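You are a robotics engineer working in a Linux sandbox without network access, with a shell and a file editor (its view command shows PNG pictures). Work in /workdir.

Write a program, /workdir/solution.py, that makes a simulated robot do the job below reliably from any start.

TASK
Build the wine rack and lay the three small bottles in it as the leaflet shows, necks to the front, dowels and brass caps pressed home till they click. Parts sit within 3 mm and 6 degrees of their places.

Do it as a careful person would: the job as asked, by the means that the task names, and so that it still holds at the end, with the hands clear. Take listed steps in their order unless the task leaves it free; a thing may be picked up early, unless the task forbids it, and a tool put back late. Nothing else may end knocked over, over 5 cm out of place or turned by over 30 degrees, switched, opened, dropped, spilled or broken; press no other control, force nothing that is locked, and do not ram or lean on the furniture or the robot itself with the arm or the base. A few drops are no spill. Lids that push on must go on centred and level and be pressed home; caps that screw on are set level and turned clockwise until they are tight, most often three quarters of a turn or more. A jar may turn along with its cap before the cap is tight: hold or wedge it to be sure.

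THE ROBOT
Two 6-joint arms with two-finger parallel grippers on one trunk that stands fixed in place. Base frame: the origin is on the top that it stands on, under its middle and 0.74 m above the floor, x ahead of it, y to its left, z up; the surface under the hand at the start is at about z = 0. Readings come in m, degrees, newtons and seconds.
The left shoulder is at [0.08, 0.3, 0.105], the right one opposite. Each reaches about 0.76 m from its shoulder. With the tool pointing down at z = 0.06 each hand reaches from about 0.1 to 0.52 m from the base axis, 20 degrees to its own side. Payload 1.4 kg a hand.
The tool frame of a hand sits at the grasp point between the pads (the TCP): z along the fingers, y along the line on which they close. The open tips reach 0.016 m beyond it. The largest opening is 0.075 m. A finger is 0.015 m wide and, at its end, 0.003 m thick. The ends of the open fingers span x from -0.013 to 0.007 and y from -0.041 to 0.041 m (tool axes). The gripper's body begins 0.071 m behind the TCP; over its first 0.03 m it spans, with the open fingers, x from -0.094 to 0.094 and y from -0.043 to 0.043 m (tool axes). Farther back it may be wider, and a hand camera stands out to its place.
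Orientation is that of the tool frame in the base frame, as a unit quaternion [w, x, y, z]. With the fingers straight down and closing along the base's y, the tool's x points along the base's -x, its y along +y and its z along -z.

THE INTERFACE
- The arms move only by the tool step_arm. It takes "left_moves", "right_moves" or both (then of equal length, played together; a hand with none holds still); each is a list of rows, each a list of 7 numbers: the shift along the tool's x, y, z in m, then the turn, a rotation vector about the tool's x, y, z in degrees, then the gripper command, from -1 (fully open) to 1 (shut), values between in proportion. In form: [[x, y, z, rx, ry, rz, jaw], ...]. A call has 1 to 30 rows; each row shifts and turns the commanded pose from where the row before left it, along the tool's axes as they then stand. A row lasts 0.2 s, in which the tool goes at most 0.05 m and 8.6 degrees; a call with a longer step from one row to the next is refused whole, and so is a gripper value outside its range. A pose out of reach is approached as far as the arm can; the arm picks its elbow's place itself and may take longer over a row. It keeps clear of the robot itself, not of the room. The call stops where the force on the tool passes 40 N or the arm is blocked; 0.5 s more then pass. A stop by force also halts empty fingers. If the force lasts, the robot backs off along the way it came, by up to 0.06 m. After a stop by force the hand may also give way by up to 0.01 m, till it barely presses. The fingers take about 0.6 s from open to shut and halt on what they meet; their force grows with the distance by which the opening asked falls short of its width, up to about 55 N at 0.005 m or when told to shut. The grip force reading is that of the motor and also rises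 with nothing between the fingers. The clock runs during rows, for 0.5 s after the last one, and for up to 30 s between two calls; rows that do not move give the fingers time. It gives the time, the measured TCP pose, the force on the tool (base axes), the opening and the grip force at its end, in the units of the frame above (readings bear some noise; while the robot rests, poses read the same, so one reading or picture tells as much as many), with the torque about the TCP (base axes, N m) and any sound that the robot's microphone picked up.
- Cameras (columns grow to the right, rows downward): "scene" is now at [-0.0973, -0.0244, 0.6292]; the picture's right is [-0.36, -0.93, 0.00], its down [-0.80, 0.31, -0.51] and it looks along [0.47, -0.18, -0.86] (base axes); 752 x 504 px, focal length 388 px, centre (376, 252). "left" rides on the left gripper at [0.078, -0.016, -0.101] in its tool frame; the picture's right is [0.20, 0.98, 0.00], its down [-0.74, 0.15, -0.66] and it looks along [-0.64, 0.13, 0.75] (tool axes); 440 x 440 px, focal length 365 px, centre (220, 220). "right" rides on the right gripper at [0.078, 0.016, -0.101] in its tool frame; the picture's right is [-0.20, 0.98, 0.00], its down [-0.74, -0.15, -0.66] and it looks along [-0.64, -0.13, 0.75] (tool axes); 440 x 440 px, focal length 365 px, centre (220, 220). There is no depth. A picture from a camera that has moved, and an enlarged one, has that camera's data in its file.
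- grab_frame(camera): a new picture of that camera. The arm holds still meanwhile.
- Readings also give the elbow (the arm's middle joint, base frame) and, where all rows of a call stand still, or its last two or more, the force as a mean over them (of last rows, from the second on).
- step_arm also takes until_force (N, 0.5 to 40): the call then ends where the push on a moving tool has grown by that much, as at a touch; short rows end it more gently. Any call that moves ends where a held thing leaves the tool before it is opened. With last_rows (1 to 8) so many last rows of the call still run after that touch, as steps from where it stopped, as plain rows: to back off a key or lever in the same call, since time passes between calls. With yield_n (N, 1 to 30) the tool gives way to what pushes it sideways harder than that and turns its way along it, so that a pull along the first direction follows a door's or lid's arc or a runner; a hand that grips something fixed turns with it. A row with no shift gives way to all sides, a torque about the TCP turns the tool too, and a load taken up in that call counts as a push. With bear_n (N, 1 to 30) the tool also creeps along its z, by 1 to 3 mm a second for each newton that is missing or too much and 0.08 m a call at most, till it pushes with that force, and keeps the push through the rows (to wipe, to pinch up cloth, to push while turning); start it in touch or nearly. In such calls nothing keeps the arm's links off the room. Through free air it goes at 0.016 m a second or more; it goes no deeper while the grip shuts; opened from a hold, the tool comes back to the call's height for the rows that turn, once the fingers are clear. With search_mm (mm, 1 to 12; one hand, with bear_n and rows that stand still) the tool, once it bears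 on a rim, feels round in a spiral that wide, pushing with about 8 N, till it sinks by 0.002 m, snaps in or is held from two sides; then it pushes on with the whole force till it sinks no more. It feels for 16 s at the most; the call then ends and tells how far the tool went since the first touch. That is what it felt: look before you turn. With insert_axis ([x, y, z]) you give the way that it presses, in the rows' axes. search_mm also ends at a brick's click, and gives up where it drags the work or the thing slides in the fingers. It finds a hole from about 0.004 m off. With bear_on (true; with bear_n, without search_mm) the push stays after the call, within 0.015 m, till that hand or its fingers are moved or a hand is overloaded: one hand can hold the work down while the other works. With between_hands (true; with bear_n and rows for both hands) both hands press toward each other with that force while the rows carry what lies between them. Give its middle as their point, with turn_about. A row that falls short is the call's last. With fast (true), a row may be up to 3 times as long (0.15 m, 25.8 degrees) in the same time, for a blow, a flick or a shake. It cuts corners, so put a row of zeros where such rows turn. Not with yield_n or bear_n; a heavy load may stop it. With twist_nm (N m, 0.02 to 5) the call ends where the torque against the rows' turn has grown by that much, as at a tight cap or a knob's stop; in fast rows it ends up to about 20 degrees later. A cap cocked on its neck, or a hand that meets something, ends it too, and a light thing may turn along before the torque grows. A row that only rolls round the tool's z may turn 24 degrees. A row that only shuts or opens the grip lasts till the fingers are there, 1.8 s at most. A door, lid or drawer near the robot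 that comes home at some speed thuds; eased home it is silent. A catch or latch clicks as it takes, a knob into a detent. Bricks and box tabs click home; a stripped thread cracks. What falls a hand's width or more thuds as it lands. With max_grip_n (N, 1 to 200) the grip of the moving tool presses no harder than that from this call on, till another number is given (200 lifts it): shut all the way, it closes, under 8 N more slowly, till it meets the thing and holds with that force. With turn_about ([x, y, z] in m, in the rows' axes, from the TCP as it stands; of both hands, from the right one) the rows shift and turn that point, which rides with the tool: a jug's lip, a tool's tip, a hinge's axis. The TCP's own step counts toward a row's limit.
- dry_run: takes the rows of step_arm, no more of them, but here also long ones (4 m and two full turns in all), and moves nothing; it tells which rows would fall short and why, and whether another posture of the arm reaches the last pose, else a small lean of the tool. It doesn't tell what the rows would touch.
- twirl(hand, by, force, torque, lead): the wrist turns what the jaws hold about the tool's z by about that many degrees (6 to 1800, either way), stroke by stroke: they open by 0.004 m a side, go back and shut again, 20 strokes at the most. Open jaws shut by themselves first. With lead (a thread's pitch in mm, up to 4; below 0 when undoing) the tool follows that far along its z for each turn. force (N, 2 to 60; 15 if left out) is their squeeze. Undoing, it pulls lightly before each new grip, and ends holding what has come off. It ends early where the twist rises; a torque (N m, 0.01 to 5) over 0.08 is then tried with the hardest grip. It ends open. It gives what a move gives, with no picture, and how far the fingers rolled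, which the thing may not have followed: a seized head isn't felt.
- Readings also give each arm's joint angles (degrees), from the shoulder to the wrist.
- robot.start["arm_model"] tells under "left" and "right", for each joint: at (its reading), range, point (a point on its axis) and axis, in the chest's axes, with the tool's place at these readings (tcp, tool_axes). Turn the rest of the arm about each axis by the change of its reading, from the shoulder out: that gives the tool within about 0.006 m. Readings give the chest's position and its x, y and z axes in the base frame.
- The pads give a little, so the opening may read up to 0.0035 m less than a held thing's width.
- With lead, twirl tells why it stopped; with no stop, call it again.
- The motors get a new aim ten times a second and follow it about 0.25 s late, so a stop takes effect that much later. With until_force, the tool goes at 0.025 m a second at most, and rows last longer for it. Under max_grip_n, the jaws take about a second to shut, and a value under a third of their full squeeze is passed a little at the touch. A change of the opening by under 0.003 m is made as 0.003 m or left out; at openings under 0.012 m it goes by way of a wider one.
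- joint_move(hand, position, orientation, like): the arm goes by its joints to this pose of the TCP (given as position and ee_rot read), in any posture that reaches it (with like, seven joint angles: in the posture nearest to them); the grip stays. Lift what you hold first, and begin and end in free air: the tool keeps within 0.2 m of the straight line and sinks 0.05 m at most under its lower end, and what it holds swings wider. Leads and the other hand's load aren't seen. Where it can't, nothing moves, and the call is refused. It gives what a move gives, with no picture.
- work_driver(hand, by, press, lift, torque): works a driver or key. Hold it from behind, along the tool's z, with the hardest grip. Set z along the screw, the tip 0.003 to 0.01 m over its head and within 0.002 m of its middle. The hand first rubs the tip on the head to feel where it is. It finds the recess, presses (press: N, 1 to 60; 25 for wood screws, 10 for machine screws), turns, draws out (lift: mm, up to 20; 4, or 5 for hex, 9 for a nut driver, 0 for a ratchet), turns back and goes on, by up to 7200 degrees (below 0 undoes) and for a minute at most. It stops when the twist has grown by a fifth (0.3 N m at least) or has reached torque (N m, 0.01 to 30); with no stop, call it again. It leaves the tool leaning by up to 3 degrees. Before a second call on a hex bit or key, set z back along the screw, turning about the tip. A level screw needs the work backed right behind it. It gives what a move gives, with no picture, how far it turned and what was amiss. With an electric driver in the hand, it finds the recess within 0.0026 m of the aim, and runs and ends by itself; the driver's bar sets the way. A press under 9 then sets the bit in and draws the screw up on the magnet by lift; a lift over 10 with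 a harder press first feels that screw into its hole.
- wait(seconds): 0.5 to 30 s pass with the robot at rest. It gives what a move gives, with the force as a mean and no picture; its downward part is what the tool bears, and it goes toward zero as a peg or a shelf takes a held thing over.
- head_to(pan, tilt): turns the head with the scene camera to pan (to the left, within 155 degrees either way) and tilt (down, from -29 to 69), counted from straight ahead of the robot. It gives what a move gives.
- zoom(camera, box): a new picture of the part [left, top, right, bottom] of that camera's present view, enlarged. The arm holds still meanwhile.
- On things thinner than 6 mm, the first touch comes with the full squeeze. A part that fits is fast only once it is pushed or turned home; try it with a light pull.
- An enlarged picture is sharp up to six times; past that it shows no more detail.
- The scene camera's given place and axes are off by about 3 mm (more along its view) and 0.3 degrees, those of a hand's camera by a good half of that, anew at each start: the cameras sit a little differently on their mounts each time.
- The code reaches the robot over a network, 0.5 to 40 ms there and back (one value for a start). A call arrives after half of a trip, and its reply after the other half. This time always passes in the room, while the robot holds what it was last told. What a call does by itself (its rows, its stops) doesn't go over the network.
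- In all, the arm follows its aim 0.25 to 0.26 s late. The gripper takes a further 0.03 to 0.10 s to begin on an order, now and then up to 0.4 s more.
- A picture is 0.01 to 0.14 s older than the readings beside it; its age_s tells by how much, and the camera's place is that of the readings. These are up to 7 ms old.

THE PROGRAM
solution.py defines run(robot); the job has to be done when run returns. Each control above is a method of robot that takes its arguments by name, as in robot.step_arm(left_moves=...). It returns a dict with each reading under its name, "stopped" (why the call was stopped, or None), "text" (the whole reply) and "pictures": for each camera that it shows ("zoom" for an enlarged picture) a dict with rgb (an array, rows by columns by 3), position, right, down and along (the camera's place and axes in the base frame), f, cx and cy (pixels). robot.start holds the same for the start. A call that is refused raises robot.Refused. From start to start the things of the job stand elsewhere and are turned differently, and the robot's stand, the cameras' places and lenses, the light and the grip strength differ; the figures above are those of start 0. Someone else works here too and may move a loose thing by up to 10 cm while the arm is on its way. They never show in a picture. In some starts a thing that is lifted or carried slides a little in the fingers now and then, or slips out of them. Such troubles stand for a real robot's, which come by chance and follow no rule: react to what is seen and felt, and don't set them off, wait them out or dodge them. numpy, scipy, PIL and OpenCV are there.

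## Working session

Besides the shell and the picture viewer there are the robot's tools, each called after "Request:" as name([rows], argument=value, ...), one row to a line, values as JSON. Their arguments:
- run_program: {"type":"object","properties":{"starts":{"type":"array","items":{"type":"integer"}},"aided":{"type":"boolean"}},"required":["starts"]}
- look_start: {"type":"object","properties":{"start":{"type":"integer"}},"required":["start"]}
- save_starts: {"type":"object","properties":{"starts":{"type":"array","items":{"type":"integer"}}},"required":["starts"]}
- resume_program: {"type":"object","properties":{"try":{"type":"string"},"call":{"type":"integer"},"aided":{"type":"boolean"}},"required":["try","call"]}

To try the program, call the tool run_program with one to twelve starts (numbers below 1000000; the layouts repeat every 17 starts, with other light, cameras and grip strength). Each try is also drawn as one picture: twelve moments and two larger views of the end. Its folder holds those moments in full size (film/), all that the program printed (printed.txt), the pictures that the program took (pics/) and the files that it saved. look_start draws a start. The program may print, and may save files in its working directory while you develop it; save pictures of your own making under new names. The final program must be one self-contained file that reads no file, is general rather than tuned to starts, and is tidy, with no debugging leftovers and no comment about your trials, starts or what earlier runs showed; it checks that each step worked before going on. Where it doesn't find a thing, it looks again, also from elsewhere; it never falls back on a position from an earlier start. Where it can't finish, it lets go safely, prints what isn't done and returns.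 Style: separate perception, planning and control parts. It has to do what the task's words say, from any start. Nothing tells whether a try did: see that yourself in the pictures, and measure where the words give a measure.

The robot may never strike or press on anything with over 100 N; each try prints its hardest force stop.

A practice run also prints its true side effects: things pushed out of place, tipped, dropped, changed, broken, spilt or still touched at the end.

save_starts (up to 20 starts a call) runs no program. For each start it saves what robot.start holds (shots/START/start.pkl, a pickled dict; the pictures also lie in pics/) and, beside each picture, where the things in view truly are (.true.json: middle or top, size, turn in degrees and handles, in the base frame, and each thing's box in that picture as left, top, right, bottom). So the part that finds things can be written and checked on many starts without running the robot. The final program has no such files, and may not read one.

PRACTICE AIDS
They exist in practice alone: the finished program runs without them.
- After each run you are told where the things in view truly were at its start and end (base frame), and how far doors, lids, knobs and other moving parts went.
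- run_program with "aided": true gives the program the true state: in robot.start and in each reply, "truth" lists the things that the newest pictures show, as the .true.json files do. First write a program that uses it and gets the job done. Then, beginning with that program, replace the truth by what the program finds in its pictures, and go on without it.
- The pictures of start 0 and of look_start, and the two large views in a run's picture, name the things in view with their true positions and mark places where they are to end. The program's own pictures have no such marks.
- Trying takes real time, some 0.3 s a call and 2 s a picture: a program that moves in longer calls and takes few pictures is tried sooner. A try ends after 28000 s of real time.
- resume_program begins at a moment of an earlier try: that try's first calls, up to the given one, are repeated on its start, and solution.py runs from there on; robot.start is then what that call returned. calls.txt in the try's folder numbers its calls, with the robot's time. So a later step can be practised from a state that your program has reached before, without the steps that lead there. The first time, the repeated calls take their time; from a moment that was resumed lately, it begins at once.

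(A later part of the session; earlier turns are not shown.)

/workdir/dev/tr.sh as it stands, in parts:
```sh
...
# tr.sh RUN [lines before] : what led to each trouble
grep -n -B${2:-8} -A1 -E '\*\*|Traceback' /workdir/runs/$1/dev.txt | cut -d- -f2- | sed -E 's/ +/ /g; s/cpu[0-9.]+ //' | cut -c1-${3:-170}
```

Request:
run_program(starts=[141,148,151,150,149,137,146], aided=true)

```text
start 141: the program ran to its end; ended at 403 s after 294 calls; force stops 0; side effects: none; picture: runs/023_start141/film.png
truly, at the start (base frame, m): limestone plinth middle [0.246, -0.099, 0.008], turned -89.0 degrees; rack post middle [0.125, 0.199, 0.042], turned 65.0 degrees; rack post middle [0.187, 0.275, 0.051], turned 9.0 degrees; rack post middle [0.213, 0.144, 0.051], turned -90.0 degrees; rack post middle [0.39, -0.002, 0.042], turned -124.0 degrees; two bottle back rail middle [0.263, 0.175, 0.019], turned -90.0 degrees; two bottle neck rail middle [0.311, 0.175, 0.025], turned -90.0 degrees; one bottle back rail middle [0.359, 0.175, 0.019], turned -90.0 degrees; one bottle neck rail middle [0.446, 0.259, 0.022], turned 77.0 degrees; small merlot bottle middle [0.32, -0.375, 0.043], turned -91.0 degrees; small rose bottle middle [0.319, -0.455, 0.043], turned -91.0 degrees; small chardonnay bottle middle [0.321, -0.295, 0.043], turned -91.0 degrees; beech dowel middle [0.13, 0.234, 0.006], turned 179.0 degrees; brass post cap middle [0.169, -0.28, 0.02], turned -91.0 degrees; beech dowel middle [0.162, 0.206, 0.035], turned -90.0 degrees; beech dowel middle [0.162, 0.144, 0.035], turned -90.0 degrees
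truly, at the end (base frame, m): limestone plinth middle [0.246, -0.099, 0.008], turned -89.0 degrees; rack post middle [0.207, 0.107, 0.051], turned 49.0 degrees; rack post middle [0.343, 0.331, 0.042], turned -7.0 degrees; rack post middle [0.213, 0.144, 0.051], turned -90.0 degrees; rack post middle [0.39, -0.002, 0.042], turned -124.0 degrees; two bottle back rail middle [0.263, 0.175, 0.019], turned -90.0 degrees; two bottle neck rail middle [0.311, 0.175, 0.025], turned -90.0 degrees; one bottle back rail middle [0.359, 0.175, 0.019], turned -90.0 degrees; one bottle neck rail middle [0.446, 0.259, 0.022], turned 77.0 degrees; small merlot bottle middle [0.32, -0.375, 0.043], turned -91.0 degrees; small rose bottle middle [0.319, -0.455, 0.043], turned -91.0 degrees; small chardonnay bottle middle [0.321, -0.295, 0.043], turned -91.0 degrees; beech dowel middle [0.13, 0.234, 0.006], turned 179.0 degrees; brass post cap middle [0.169, -0.28, 0.02], turned -91.0 degrees; beech dowel middle [0.307, -0.193, 0.028], turned 135.0 degrees; brass post cap middle [0.168, -0.342, 0.02], turned -91.0 degrees
Trouble: there is no way to fit the dowel.
Trouble: there is no way to fit the dowel.
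Trouble: there is no way to fit the dowel.
Trouble: there is no way to fit the dowel.
Trouble: there is no way to fit the dowel.
Trouble: there is no way to fit the dowel.
Trouble: there is no way to fit the dowel.
Not done: a dowel is not in its place.
Not done: a low back rail is not in its place.
Not done: a low neck rail is not in its place.
Not done: a rose is not in its place.
Not done: a chardonnay is not in its place.
Not done: a post is not in its place.
Not done: a post is not in its place.
Not done: a post is not in its place.
Not done: a post is not in its place.
Not done: a top back rail is not in its place.
Not done: a top neck rail is not in its place.
Not done: a cap is not in its place.
Not done: a cap is not in its place.
Not done: a cap is not in its place.
Not done: a cap is not in its place.
Not done: a merlot is not in its place.
done 3 troubles 7 t 402.9 cpu 65 MB 245

start 148: the program ran to its end; ended at 795 s after 505 calls; force stops 0; side effects: none; picture: runs/023_start148/film.png
truly, at the start (base frame, m): limestone plinth middle [0.279, -0.15, 0.008], turned -27.0 degrees; rack post middle [0.213, 0.218, 0.051], turned -90.0 degrees; rack post middle [0.195, 0.139, 0.051], turned -104.0 degrees; rack post middle [0.213, 0.094, 0.051], turned -90.0 degrees; rack post middle [0.213, 0.032, 0.051], turned -90.0 degrees; two bottle back rail middle [0.263, 0.125, 0.019], turned -90.0 degrees; two bottle neck rail middle [0.311, 0.125, 0.025], turned -90.0 degrees; one bottle back rail middle [0.359, 0.125, 0.019], turned -90.0 degrees; one bottle neck rail middle [0.409, 0.188, 0.025], turned 92.0 degrees; small merlot bottle middle [0.307, -0.421, 0.043], turned -88.0 degrees; small rose bottle middle [0.31, -0.501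, 0.043], turned -88.0 degrees; small chardonnay bottle middle [0.305, -0.341, 0.043], turned -88.0 degrees; beech dowel middle [0.162, 0.218, 0.035], turned -90.0 degrees; beech dowel middle [0.09, 0.148, 0.006], turned 168.0 degrees; beech dowel middle [0.162, 0.094, 0.035], turned -90.0 degrees; brass post cap middle [0.137, -0.446, 0.02], turned 133.0 degrees
truly, at the end (base frame, m): limestone plinth middle [0.236, -0.149, 0.008], turned 90.0 degrees; rack post middle [0.213, 0.218, 0.051], turned -90.0 degrees; rack post middle [0.195, 0.139, 0.051], turned -104.0 degrees; rack post middle [0.213, 0.094, 0.051], turned -90.0 degrees; rack post middle [0.213, 0.032, 0.051], turned -90.0 degrees; two bottle back rail middle [0.297, -0.149, 0.026], turned -90.0 degrees; two bottle neck rail middle [0.176, -0.15, 0.032], turned -90.0 degrees; one bottle back rail middle [0.359, 0.125, 0.019], turned -90.0 degrees; one bottle neck rail middle [0.409, 0.188, 0.025], turned 92.0 degrees; small merlot bottle middle [0.307, -0.421, 0.043], turned -88.0 degrees; small rose bottle middle [0.31, -0.501, 0.043], turned -88.0 degrees; small chardonnay bottle middle [0.305, -0.341, 0.043], turned -88.0 degrees; beech dowel middle [0.296, -0.054, 0.028], turned -2.0 degrees; brass post cap middle [0.153, -0.333, 0.02], turned -88.0 degrees; beech dowel middle [0.177, -0.244, 0.028], turned 12.0 degrees; beech dowel middle [0.176, -0.054, 0.028], turned -18.0 degrees
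Trouble: the arm fell short.
Trouble: the arm fell short.
Trouble: the arm fell short.
Trouble: no free way.
Trouble: the arm fell short.
Trouble: no free way.
Trouble: the low back rail slipped out.
done 6 troubles 7 t 795.3 cpu 125 MB 294

start 151: the program ran to its end; ended at 397 s after 296 calls; force stops 0; side effects: none; picture: runs/023_start151/film.png
truly, at the start (base frame, m): limestone plinth middle [0.365, -0.157, 0.008], turned 102.0 degrees; rack post middle [0.268, 0.199, 0.051], turned 33.0 degrees; rack post middle [0.263, 0.156, 0.051], turned -90.0 degrees; rack post middle [0.175, 0.084, 0.042], turned -72.0 degrees; rack post middle [0.245, 0.045, 0.051], turned -53.0 degrees; two bottle back rail middle [0.313, 0.125, 0.019], turned -90.0 degrees; two bottle neck rail middle [0.361, 0.125, 0.025], turned -90.0 degrees; one bottle back rail middle [0.409, 0.125, 0.019], turned -90.0 degrees; one bottle neck rail middle [0.457, 0.125, 0.025], turned -90.0 degrees; small merlot bottle middle [0.375, -0.425, 0.043], turned -90.0 degrees; small chardonnay bottle middle [0.375, -0.345, 0.043], turned -90.0 degrees; beech dowel middle [0.212, 0.218, 0.035], turned -90.0 degrees; brass post cap middle [0.223, -0.332, 0.02], turned -90.0 degrees; beech dowel middle [0.212, 0.156, 0.035], turned -90.0 degrees; beech dowel middle [0.212, 0.094, 0.035], turned -90.0 degrees; beech dowel middle [0.239, -0.027, 0.006], turned 126.0 degrees
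truly, at the end (base frame, m): limestone plinth middle [0.288, -0.148, 0.008], turned 90.0 degrees; rack post middle [0.268, 0.199, 0.051], turned 33.0 degrees; rack post middle [0.263, 0.156, 0.051], turned -90.0 degrees; rack post middle [0.175, 0.084, 0.042], turned -72.0 degrees; rack post middle [0.245, 0.045, 0.051], turned -53.0 degrees; two bottle back rail middle [0.348, -0.148, 0.026], turned -90.0 degrees; two bottle neck rail middle [0.227, -0.148, 0.032], turned -90.0 degrees; one bottle back rail middle [0.409, 0.125, 0.019], turned -90.0 degrees; one bottle neck rail middle [0.457, 0.125, 0.025], turned -90.0 degrees; small merlot bottle middle [0.375, -0.425, 0.043], turned -90.0 degrees; small rose bottle middle [0.375, -0.505, 0.043], turned -90.0 degrees; small chardonnay bottle middle [0.375, -0.345, 0.043], turned -90.0 degrees; beech dowel middle [0.228, -0.053, 0.028], turned -146.0 degrees; brass post cap middle [0.223, -0.332, 0.02], turned -90.0 degrees; beech dowel middle [0.347, -0.243, 0.028], turned -176.0 degrees; brass post cap middle [0.223, -0.394, 0.02], turned -90.0 degrees
Trouble: the low neck rail slipped out.
done 6 troubles 1 t 396.7 cpu 63 MB 341

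start 150: the program ran to its end; ended at 471 s after 328 calls; force stops 0; side effects: none; picture: runs/023_start150/film.png
truly, at the start (base frame, m): limestone plinth middle [0.212, -0.144, 0.008], turned 7.0 degrees; rack post middle [0.263, 0.218, 0.051], turned -90.0 degrees; rack post middle [0.261, 0.18, 0.051], turned -98.0 degrees; rack post middle [0.263, 0.094, 0.051], turned -90.0 degrees; rack post middle [0.193, -0.051, 0.019], turned -173.0 degrees; two bottle back rail middle [0.313, 0.125, 0.019], turned -90.0 degrees; two bottle neck rail middle [0.361, 0.125, 0.025], turned -90.0 degrees; one bottle back rail middle [0.409, 0.125, 0.019], turned -90.0 degrees; one bottle neck rail middle [0.457, 0.125, 0.025], turned -90.0 degrees; small merlot bottle middle [0.375, -0.425, 0.043], turned -90.0 degrees; small chardonnay bottle middle [0.375, -0.345, 0.043], turned -90.0 degrees; beech dowel middle [0.212, 0.218, 0.035], turned -90.0 degrees; brass post cap middle [0.223, -0.332, 0.02], turned -90.0 degrees; beech dowel middle [0.18, 0.14, 0.006], turned 176.0 degrees; beech dowel middle [0.212, 0.094, 0.035], turned -90.0 degrees; beech dowel middle [0.212, 0.032, 0.035], turned -90.0 degrees
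truly, at the end (base frame, m): limestone plinth middle [0.294, -0.149, 0.008], turned 90.0 degrees; rack post middle [0.263, 0.219, 0.051], turned -90.0 degrees; rack post middle [0.261, 0.181, 0.051], turned -98.0 degrees; rack post middle [0.263, 0.095, 0.051], turned -90.0 degrees; rack post middle [0.254, 0.033, 0.051], turned 52.0 degrees; two bottle back rail middle [0.354, -0.149, 0.026], turned -89.0 degrees; two bottle neck rail middle [0.234, -0.149, 0.032], turned -90.0 degrees; one bottle back rail middle [0.409, 0.125, 0.019], turned -90.0 degrees; one bottle neck rail middle [0.457, 0.125, 0.025], turned -90.0 degrees; small merlot bottle middle [0.375, -0.425, 0.043], turned -90.0 degrees; small rose bottle middle [0.375, -0.505, 0.043], turned -90.0 degrees; small chardonnay bottle middle [0.375, -0.345, 0.043], turned -90.0 degrees; beech dowel middle [0.234, -0.244, 0.028], turned -34.0 degrees; brass post cap middle [0.223, -0.332, 0.02], turned -90.0 degrees; beech dowel middle [0.355, -0.244, 0.028], turned 27.0 degrees; brass post cap middle [0.223, -0.394, 0.02], turned -90.0 degrees
Trouble: the low neck rail slipped out.
done 6 troubles 1 t 471.2 cpu 71 MB 303

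start 149: the program ran to its end; ended at 534 s after 406 calls; force stops 0; side effects: none; picture: runs/023_start149/film.png
truly, at the start (base frame, m): limestone plinth middle [0.295, -0.149, 0.008], turned 163.0 degrees; rack post middle [0.263, 0.218, 0.051], turned -90.0 degrees; rack post middle [0.263, 0.156, 0.051], turned -90.0 degrees; rack post middle [0.25, 0.098, 0.051], turned 153.0 degrees; rack post middle [0.255, 0.002, 0.051], turned 43.0 degrees; two bottle back rail middle [0.313, 0.125, 0.019], turned -90.0 degrees; two bottle neck rail middle [0.361, 0.125, 0.025], turned -90.0 degrees; one bottle back rail middle [0.409, 0.125, 0.019], turned -90.0 degrees; one bottle neck rail middle [0.457, 0.125, 0.025], turned -90.0 degrees; small merlot bottle middle [0.375, -0.425, 0.043], turned -90.0 degrees; small rose bottle middle [0.375, -0.505, 0.043], turned -90.0 degrees; small chardonnay bottle middle [0.375, -0.345, 0.043], turned -90.0 degrees; beech dowel middle [0.232, 0.232, 0.015], turned 5.0 degrees; brass post cap middle [0.204, -0.336, 0.02], turned -71.0 degrees; beech dowel middle [0.212, 0.156, 0.035], turned -90.0 degrees; beech dowel middle [0.212, 0.094, 0.035], turned -90.0 degrees
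truly, at the end (base frame, m): limestone plinth middle [0.295, -0.149, 0.008], turned -90.0 degrees; rack post middle [0.25, 0.098, 0.051], turned 153.0 degrees; rack post middle [0.255, 0.002, 0.051], turned 43.0 degrees; two bottle back rail middle [0.355, -0.149, 0.026], turned -89.0 degrees; two bottle neck rail middle [0.235, -0.15, 0.032], turned -89.0 degrees; small merlot bottle middle [0.375, -0.425, 0.043], turned -90.0 degrees; small rose bottle middle [0.375, -0.505, 0.043], turned -90.0 degrees; small chardonnay bottle middle [0.375, -0.345, 0.043], turned -90.0 degrees; beech dowel middle [0.357, -0.244, 0.028], turned 62.0 degrees; brass post cap middle [0.204, -0.336, 0.02], turned -71.0 degrees; beech dowel middle [0.236, -0.245, 0.028], turned 1.0 degrees; brass post cap middle [0.223, -0.394, 0.02], turned -90.0 degrees; beech dowel middle [0.354, -0.054, 0.028], turned 32.0 degrees; brass post cap middle [0.223, -0.456, 0.02], turned -90.0 degrees; beech dowel middle [0.234, -0.055, 0.028], turned -13.0 degrees; brass post cap middle [0.223, -0.518, 0.02], turned -90.0 degrees
Trouble: the dowel is not where it was.
Trouble: the low back rail slipped out.
done 6 troubles 2 t 534.1 cpu 76 MB 350

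start 137: the program ran to its end; ended at 519 s after 366 calls; force stops 0; side effects: none; picture: runs/023_start137/film.png
truly, at the start (base frame, m): limestone plinth middle [0.355, -0.158, 0.008], turned -170.0 degrees; rack post middle [0.263, 0.218, 0.051], turned -90.0 degrees; rack post middle [0.248, 0.165, 0.051], turned 100.0 degrees; rack post middle [0.252, 0.113, 0.051], turned 44.0 degrees; rack post middle [0.188, -0.043, 0.042], turned 64.0 degrees; two bottle back rail middle [0.313, 0.125, 0.019], turned -90.0 degrees; two bottle neck rail middle [0.366, 0.114, 0.025], turned -91.0 degrees; one bottle back rail middle [0.409, 0.125, 0.019], turned -90.0 degrees; one bottle neck rail middle [0.474, 0.233, 0.025], turned 97.0 degrees; small merlot bottle middle [0.375, -0.425, 0.043], turned -90.0 degrees; small chardonnay bottle middle [0.375, -0.345, 0.043], turned -90.0 degrees; beech dowel middle [0.212, 0.218, 0.035], turned -90.0 degrees; brass post cap middle [0.223, -0.332, 0.02], turned -90.0 degrees; beech dowel middle [0.212, 0.156, 0.035], turned -90.0 degrees; beech dowel middle [0.212, 0.094, 0.035], turned -90.0 degrees; beech dowel middle [0.194, 0.011, 0.015], turned 22.0 degrees
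truly, at the end (base frame, m): limestone plinth middle [0.296, -0.149, 0.008], turned -91.0 degrees; rack post middle [0.255, 0.118, 0.051], turned 42.0 degrees; rack post middle [0.188, -0.043, 0.042], turned 64.0 degrees; two bottle back rail middle [0.357, -0.149, 0.026], turned -91.0 degrees; two bottle neck rail middle [0.237, -0.148, 0.032], turned -91.0 degrees; one bottle neck rail middle [0.478, 0.235, 0.025], turned 96.0 degrees; small merlot bottle middle [0.375, -0.425, 0.043], turned -90.0 degrees; small rose bottle middle [0.375, -0.505, 0.043], turned -90.0 degrees; small chardonnay bottle middle [0.375, -0.345, 0.043], turned -90.0 degrees; beech dowel middle [0.235, -0.243, 0.028], turned -55.0 degrees; brass post cap middle [0.223, -0.332, 0.02], turned -90.0 degrees; beech dowel middle [0.357, -0.054, 0.028], turned -12.0 degrees; brass post cap middle [0.223, -0.394, 0.02], turned -90.0 degrees; beech dowel middle [0.237, -0.053, 0.028], turned -87.0 degrees; brass post cap middle [0.223, -0.456, 0.02], turned -90.0 degrees; beech dowel middle [0.356, -0.244, 0.028], turned 31.0 degrees
Trouble: the fingers missed the dowel.
Trouble: the low back rail slipped out.
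done 6 troubles 2 t 519.2 cpu 84 MB 332

start 146: the program ran to its end; ended at 562 s after 363 calls; force stops 0; side effects: none; picture: runs/023_start146/film.png
truly, at the start (base frame, m): limestone plinth middle [0.253, -0.139, 0.008], turned 97.0 degrees; rack post middle [0.263, 0.218, 0.051], turned -90.0 degrees; rack post middle [0.165, 0.103, 0.042], turned 75.0 degrees; rack post middle [0.263, 0.094, 0.051], turned -90.0 degrees; rack post middle [0.406, -0.05, 0.042], turned 145.0 degrees; two bottle back rail middle [0.313, 0.125, 0.019], turned -90.0 degrees; two bottle neck rail middle [0.361, 0.125, 0.025], turned -90.0 degrees; one bottle back rail middle [0.409, 0.125, 0.019], turned -90.0 degrees; one bottle neck rail middle [0.457, 0.125, 0.025], turned -90.0 degrees; small merlot bottle middle [0.362, -0.422, 0.043], turned -88.0 degrees; small chardonnay bottle middle [0.36, -0.342, 0.043], turned -88.0 degrees; beech dowel middle [0.212, 0.218, 0.035], turned -90.0 degrees; brass post cap middle [0.207, -0.333, 0.02], turned -88.0 degrees; beech dowel middle [0.212, 0.156, 0.035], turned -90.0 degrees; beech dowel middle [0.212, 0.094, 0.035], turned -90.0 degrees; beech dowel middle [0.192, 0.021, 0.015], turned -178.0 degrees
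truly, at the end (base frame, m): limestone plinth middle [0.284, -0.146, 0.008], turned 86.0 degrees; rack post middle [0.165, 0.103, 0.042], turned 75.0 degrees; rack post middle [0.262, 0.099, 0.051], turned -91.0 degrees; rack post middle [0.406, -0.05, 0.042], turned 145.0 degrees; two bottle back rail middle [0.343, -0.152, 0.026], turned -95.0 degrees; two bottle neck rail middle [0.224, -0.142, 0.032], turned -94.0 degrees; small merlot bottle middle [0.362, -0.422, 0.043], turned -88.0 degrees; small rose bottle middle [0.364, -0.502, 0.043], turned -88.0 degrees; small chardonnay bottle middle [0.36, -0.342, 0.043], turned -88.0 degrees; beech dowel middle [0.336, -0.246, 0.028], turned -120.0 degrees; brass post cap middle [0.207, -0.333, 0.02], turned -88.0 degrees; beech dowel middle [0.231, -0.047, 0.028], turned -105.0 degrees; brass post cap middle [0.196, -0.391, 0.02], turned 40.0 degrees; beech dowel middle [0.35, -0.057, 0.028], turned -106.0 degrees; brass post cap middle [0.211, -0.457, 0.02], turned -88.0 degrees; beech dowel middle [0.217, -0.237, 0.028], turned 111.0 degrees
Trouble: the fingers did not get down to the dowel.
Trouble: the low back rail slipped out.
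done 6 troubles 2 t 562.4 cpu 90 MB 306
```

```bash
cd /workdir/dev; grep -A40 "== advance 3" ../runs/023_start141/dev.txt | head -52 | grep -v "look\|inhand" | sed -E 's/ +/ /g; s/cpu[0-9.]+ //' | cut -c1-170; echo; grep -A150 "== advance 3" ../runs/023_start148/dev.txt | grep -v "look\|inhand\|aim\|push\|land" | head -60 | sed -E 's/ +/ /g; s/cpu[0-9.]+ //' | cut -c1-170
```

```text
118 182s == advance 3 cpu 41 plinth [ 2.3 3.5 -0. ] post2 [ 1.4 3.8 -1. ] post0 [ 2.4 3.8 -0.9] low_neck [ 1.9 3.8 -0.1] top_back [ 1.9 4.1 -0. ] top_neck [1.1 4.6 0.4] c
118 182s inspect dowel3[132 238 6]
125 191s inspect: dowel3[132 238 6] err [ 1.7 3.9 -0.4]
125 191s clear post3[126 202 41] 
125 191s grip post3[126 202 41] hold(right lean 58 x -11 z 68 slack 9 cost 0.9 head 89 side 0 ledge 0.0)
135 210s close: F [-0.4 1.1 -0.1] gap 10.8 tool [125.8 193.1 70.2]
137 212s put_down right 
146 223s == advance 3 cpu 46 plinth [2.4 3.5 0. ] post2 [ 1.4 3.8 -1. ] post1 [ 2.1 3.4 -0.9] post0 [ 2.4 3.8 -0.9] low_back [ 1.7 3.7 -0. ] low_neck [ 1.9 3.9 -0.1] top_
146 223s survey
158 238s survey: lost [] plinth [2.3 3.5 0.1] post3 [ 2.2 3.9 -0.6] post1 [ 2. 3.4 -0.9] post0 [ 2.4 3.7 -0.9] low_back [ 1.7 3.7 -0. ] low_neck [ 1.9 3.9 -0.1] top_back 
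158 238s inspect dowel3[132 238 5]
162 242s inspect: dowel3[132 238 5] err [ 1.9 3.9 -0.6]
162 242s clear post2[188 279 50] 
162 242s grip post2[188 279 50] hold(left lean 0 x 0 z 45 slack 9 cost 0.9 head 15 side 0 ledge 0.0)
167 252s close: F [ 0.2 -0.7 3.9] gap 22.6 tool [188.6 278.8 54.6]
169 254s put_down left 
178 264s == advance 3 cpu 50 plinth [2.3 3.4 0.1] post3 [ 2.3 3.8 -0.6] post2 [ 1.3 4.4 -1. ] post1 [ 2.1 3.4 -0.9] post0 [ 2.4 3.6 -0.9] low_back [ 1.8 3.7 -0. ] low_nec
178 264s ** there is no way to fit the dowel
178 264s free_hands
180 268s == advance 3 cpu 51 plinth [2.3 3.4 0.1] post3 [ 2.3 3.8 -0.6] post2 [ 1.3 4.4 -1. ] post1 [ 2.1 3.4 -0.9] post0 [ 2.4 3.6 -0.9] low_back [ 1.8 3.7 -0. ] low_nec
180 268s survey
192 281s survey: lost [] plinth [2.3 3.4 0.1] post3 [ 2.3 3.8 -0.6] post2 [ 1.3 4.4 -1. ] post1 [ 2.1 3.3 -0.9] post0 [ 2.4 3.7 -0.9] low_back [ 1.8 3.6 -0. ] low_neck [ 
192 281s inspect dowel3[132 238 5]
197 285s inspect: dowel3[132 238 5] err [ 2.1 3.9 -0.7]
197 285s ** there is no way to fit the dowel
197 285s free_hands
199 290s == advance 3 cpu 54 plinth [2.3 3.4 0.1] post3 [ 2.2 3.8 -0.6] post2 [ 1.3 4.4 -1. ] post1 [ 2.1 3.3 -0.8] post0 [ 2.4 3.6 -0.9] low_back [ 1.8 3.6 -0.1] low_nec
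199 290s survey
211 303s survey: lost [] plinth [2.3 3.4 0.1] post3 [ 2.2 3.8 -0.6] post2 [ 1.3 4.5 -1. ] post0 [ 2.5 3.7 -0.9] low_back [ 1.8 3.6 -0.1] low_neck [ 2. 3.8 -0.1] top_back 
211 303s inspect dowel3[132 238 5]

112 177s == advance 3 cpu 40 plinth [ 7.2 -3.3 0.1] post2 [ 8.4 -2.1 -1. ] post0 [ 8. -2.1 -1. ] post1 [ 8. -2.1 -0.9] post3 [ 7.5 -2.3 -0.9] low_back [ 7.8 -2.3 -0.2] lo
112 177s inspect dowel2[ 97 145 6]
123 198s inspect: dowel2[ 97 145 5] err [ 7.4 -3.2 -0.7]
123 198s grip dowel2[ 97 145 5] hold(left lean -90 x 10 z 24 slack 9 cost 2.5 head -11 side 0 ledge 0.0)
130 217s ** the arm fell short
130 217s free_hands
133 220s == advance 3 cpu 46 plinth [ 7.1 -3.4 0.1] post2 [ 8.2 -2.2 -1.1] post0 [ 7.7 -2.3 -1. ] post1 [ 7.8 -2.4 -0.8] post3 [ 7.3 -2.4 -0.8] low_back [ 7.6 -2.2 -0.2] 
133 220s survey
147 234s survey: lost [] plinth [ 7.1 -3.3 0.1] post2 [ 8.1 -2. -1. ] post0 [ 7.7 -2.1 -1. ] post1 [ 7.6 -2.2 -0.9] post3 [ 7.3 -2.3 -0.9] low_back [ 7.6 -2.3 -0.2] low_n
147 234s inspect dowel2[ 98 146 5]
156 252s inspect: dowel2[ 97 145 5] err [ 7.3 -2.7 -1. ]
156 252s grip dowel2[ 97 145 5] hold(left lean -90 x 10 z 24 slack 9 cost 3.5 head 168 side 0 ledge 0.0)
164 276s ** the arm fell short
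164 276s free_hands
167 279s == advance 3 cpu 53 plinth [ 7.1 -3.3 0.1] post2 [ 8. -2. -1.] post0 [ 7.6 -2.1 -1. ] post1 [ 7.7 -2.1 -0.9] post3 [ 7.2 -2.2 -0.9] low_back [ 7.6 -2.2 -0.2] low
167 279s survey
182 298s survey: lost [] plinth [ 7.2 -3.3 0.1] post2 [ 8. -2. -1.] post0 [ 7.6 -2.1 -0.9] post1 [ 7.6 -2.1 -0.9] post3 [ 7.2 -2.2 -0.9] low_back [ 7.6 -2.3 -0.2] low_nec
182 298s inspect dowel2[ 97 145 5]
191 316s inspect: dowel2[ 98 145 5] err [ 7.5 -1.7 -1.2]
191 316s grip dowel2[ 98 145 5] hold(left lean -90 x 11 z 24 slack 9 cost 4.1 head -11 side 0 ledge 0.0)
198 336s ** the arm fell short
198 336s free_hands
201 339s == advance 3 cpu 61 plinth [ 7.2 -3.3 0.1] post2 [ 8. -2. -1.] post0 [ 7.5 -2. -0.9] post1 [ 7.6 -2.3 -0.8] post3 [ 7.2 -2.3 -0.9] low_back [ 7.7 -2.2 -0.3] low_
201 339s survey
216 353s survey: lost [] plinth [ 7.2 -3.3 0.1] post2 [ 8. -1.9 -1. ] post0 [ 7.6 -2. -0.9] post1 [ 7.6 -2.1 -0.8] post3 [ 7.2 -2.2 -0.9] low_back [ 7.6 -2.3 -0.3] low_ne
216 353s inspect dowel2[ 99 145 5]
225 371s inspect: dowel2[ 99 145 5] err [ 7.7 -1.7 -1.2]
225 371s grip dowel2[ 99 145 5] hold(right lean -90 x 10 z 24 slack 9 cost 6.4 head -12 side 0 ledge 0.0)
225 371s ** no free way
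225 371s free_hands
227 388s == advance 3 cpu 77 plinth [ 7.2 -3.3 0.1] post2 [ 8. -1.9 -1. ] post0 [ 7.5 -2.1 -0.9] post1 [ 7.6 -2.1 -0.8] post3 [ 7.2 -2.2 -0.9] low_back [ 7.7 -2.2 -0.3] l
227 388s survey
241 405s survey: lost [] plinth [ 7.2 -3.3 0.1] post2 [ 8. -1.9 -1. ] post0 [ 7.6 -2.1 -0.9] post1 [ 7.6 -2.1 -0.8] post3 [ 7.2 -2.2 -0.9] low_back [ 7.7 -2.3 -0.3] low_n
241 405s inspect dowel2[ 99 145 5]
250 423s inspect: dowel2[ 99 145 5] err [ 7.8 -1.8 -1.1]
250 423s grip dowel2[ 99 145 5] hold(left lean -90 x 11 z 24 slack 9 cost 4.9 head -11 side 0 ledge 0.0)
258 442s ** the arm fell short
258 442s free_hands
261 446s == advance 3 cpu 84 plinth [ 7.2 -3.3 0.1] post2 [ 8. -1.9 -1. ] post0 [ 7.5 -2. -0.9] post1 [ 7.6 -2.2 -0.8] post3 [ 7.2 -2.2 -0.9] low_back [ 7.7 -2.2 -0.3] lo
261 446s survey
275 459s survey: lost [] plinth [ 7.2 -3.3 0.1] post2 [ 8. -1.9 -1. ] post0 [ 7.6 -2. -0.9] post1 [ 7.6 -2.2 -0.8] post3 [ 7.2 -2.2 -0.9] low_back [ 7.7 -2.3 -0.3] low_ne
275 459s inspect dowel2[ 99 145 5]
284 477s inspect: dowel2[ 99 145 5] err [ 7.7 -1.8 -1.2]
284 477s grip dowel2[ 99 145 5] hold(right lean -90 x 10 z 24 slack 9 cost 7.2 head -12 side 0 ledge 0.0)
284 477s ** no free way
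284 477s free_hands
286 493s == advance 3 cpu 99 plinth [ 7.2 -3.3 0.1] post2 [ 8. -1.9 -1. ] post0 [ 7.5 -2.1 -0.9] post1 [ 7.6 -2.1 -0.8] post3 [ 7.2 -2.3 -0.9] low_back [ 7.7 -2.2 -0.3] l
286 493s survey
301 510s survey: lost [] plinth [ 7.2 -3.3 0.1] post2 [ 8. -2. -1.] post0 [ 7.6 -2.1 -0.9] post1 [ 7.6 -2.1 -0.8] post3 [ 7.2 -2.3 -0.9] low_back [ 7.7 -2.3 -0.3] low_nec
301 510s inspect dowel2[ 99 145 5]
310 527s inspect: dowel2[ 99 145 5] err [ 7.7 -1.8 -1. ]
310 527s grip dowel2[ 99 145 5] hold(left lean -90 x 10 z 24 slack 9 cost 5.6 head -12 side 0 ledge 0.0)
318 548s close: F [-2.5 -0.9 9.8] gap 46.8 tool [100.1 145.4 17.2]
320 549s put_down left 
332 568s == advance 3 cpu 106 plinth [ 7. -3.1 0.1] post2 [ 8.1 -1.9 -1. ] post0 [ 7.5 -2.1 -0.8] post1 [ 7.7 -2.3 -0.8] post3 [ 7.3 -2.2 -0.9] low_back [ 7.8 -2.2 -0.4] 
332 568s grip dowel2[ 210 -100 22] hold(right lean -46 x 10 z 38 slack 9 cost 2.4 head 90 side 0 ledge 0.0)
340 588s close: F [ 0.6 -0.1 3.5] gap 10.4 tool [ 209.9 -112.8 32.6]
342 589s put_down right 
351 602s == advance 3 cpu 110 plinth [ 7.4 -3.5 0.1] post2 [ 8.3 -2. -1. ] post0 [ 7.8 -2.2 -0.8] post1 [ 7.8 -2.4 -0.8] post3 [ 7.3 -2.2 -0.8] low_back [ 7.8 -2.3 -0.4] 
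351 602s grip dowel2[ 329 -189 40] hold(right lean 14 x 0 z 37 slack 9 cost 2.4 head 30 side 0 ledge 0.0)
```

```bash
cd /workdir && wc -l src/* && ls runs | tail -20
```

```text
   275 src/10_geometry.py
   181 src/20_models.py
   168 src/30_pictures.py
   250 src/40_belief.py
   147 src/50_search.py
   285 src/55_bench.py
   387 src/60_plan.py
   229 src/70_arm.py
    52 src/75_eyes.py
   318 src/80_skills.py
   237 src/90_job.py
  2529 total
020_start107
021_start129
022_start119
022_start120
022_start121
022_start123
022_start127
022_start129
022_start130
022_start131
022_start132
022_start134
022_start135
023_start137
023_start141
023_start146
023_start148
023_start149
023_start150
023_start151
```

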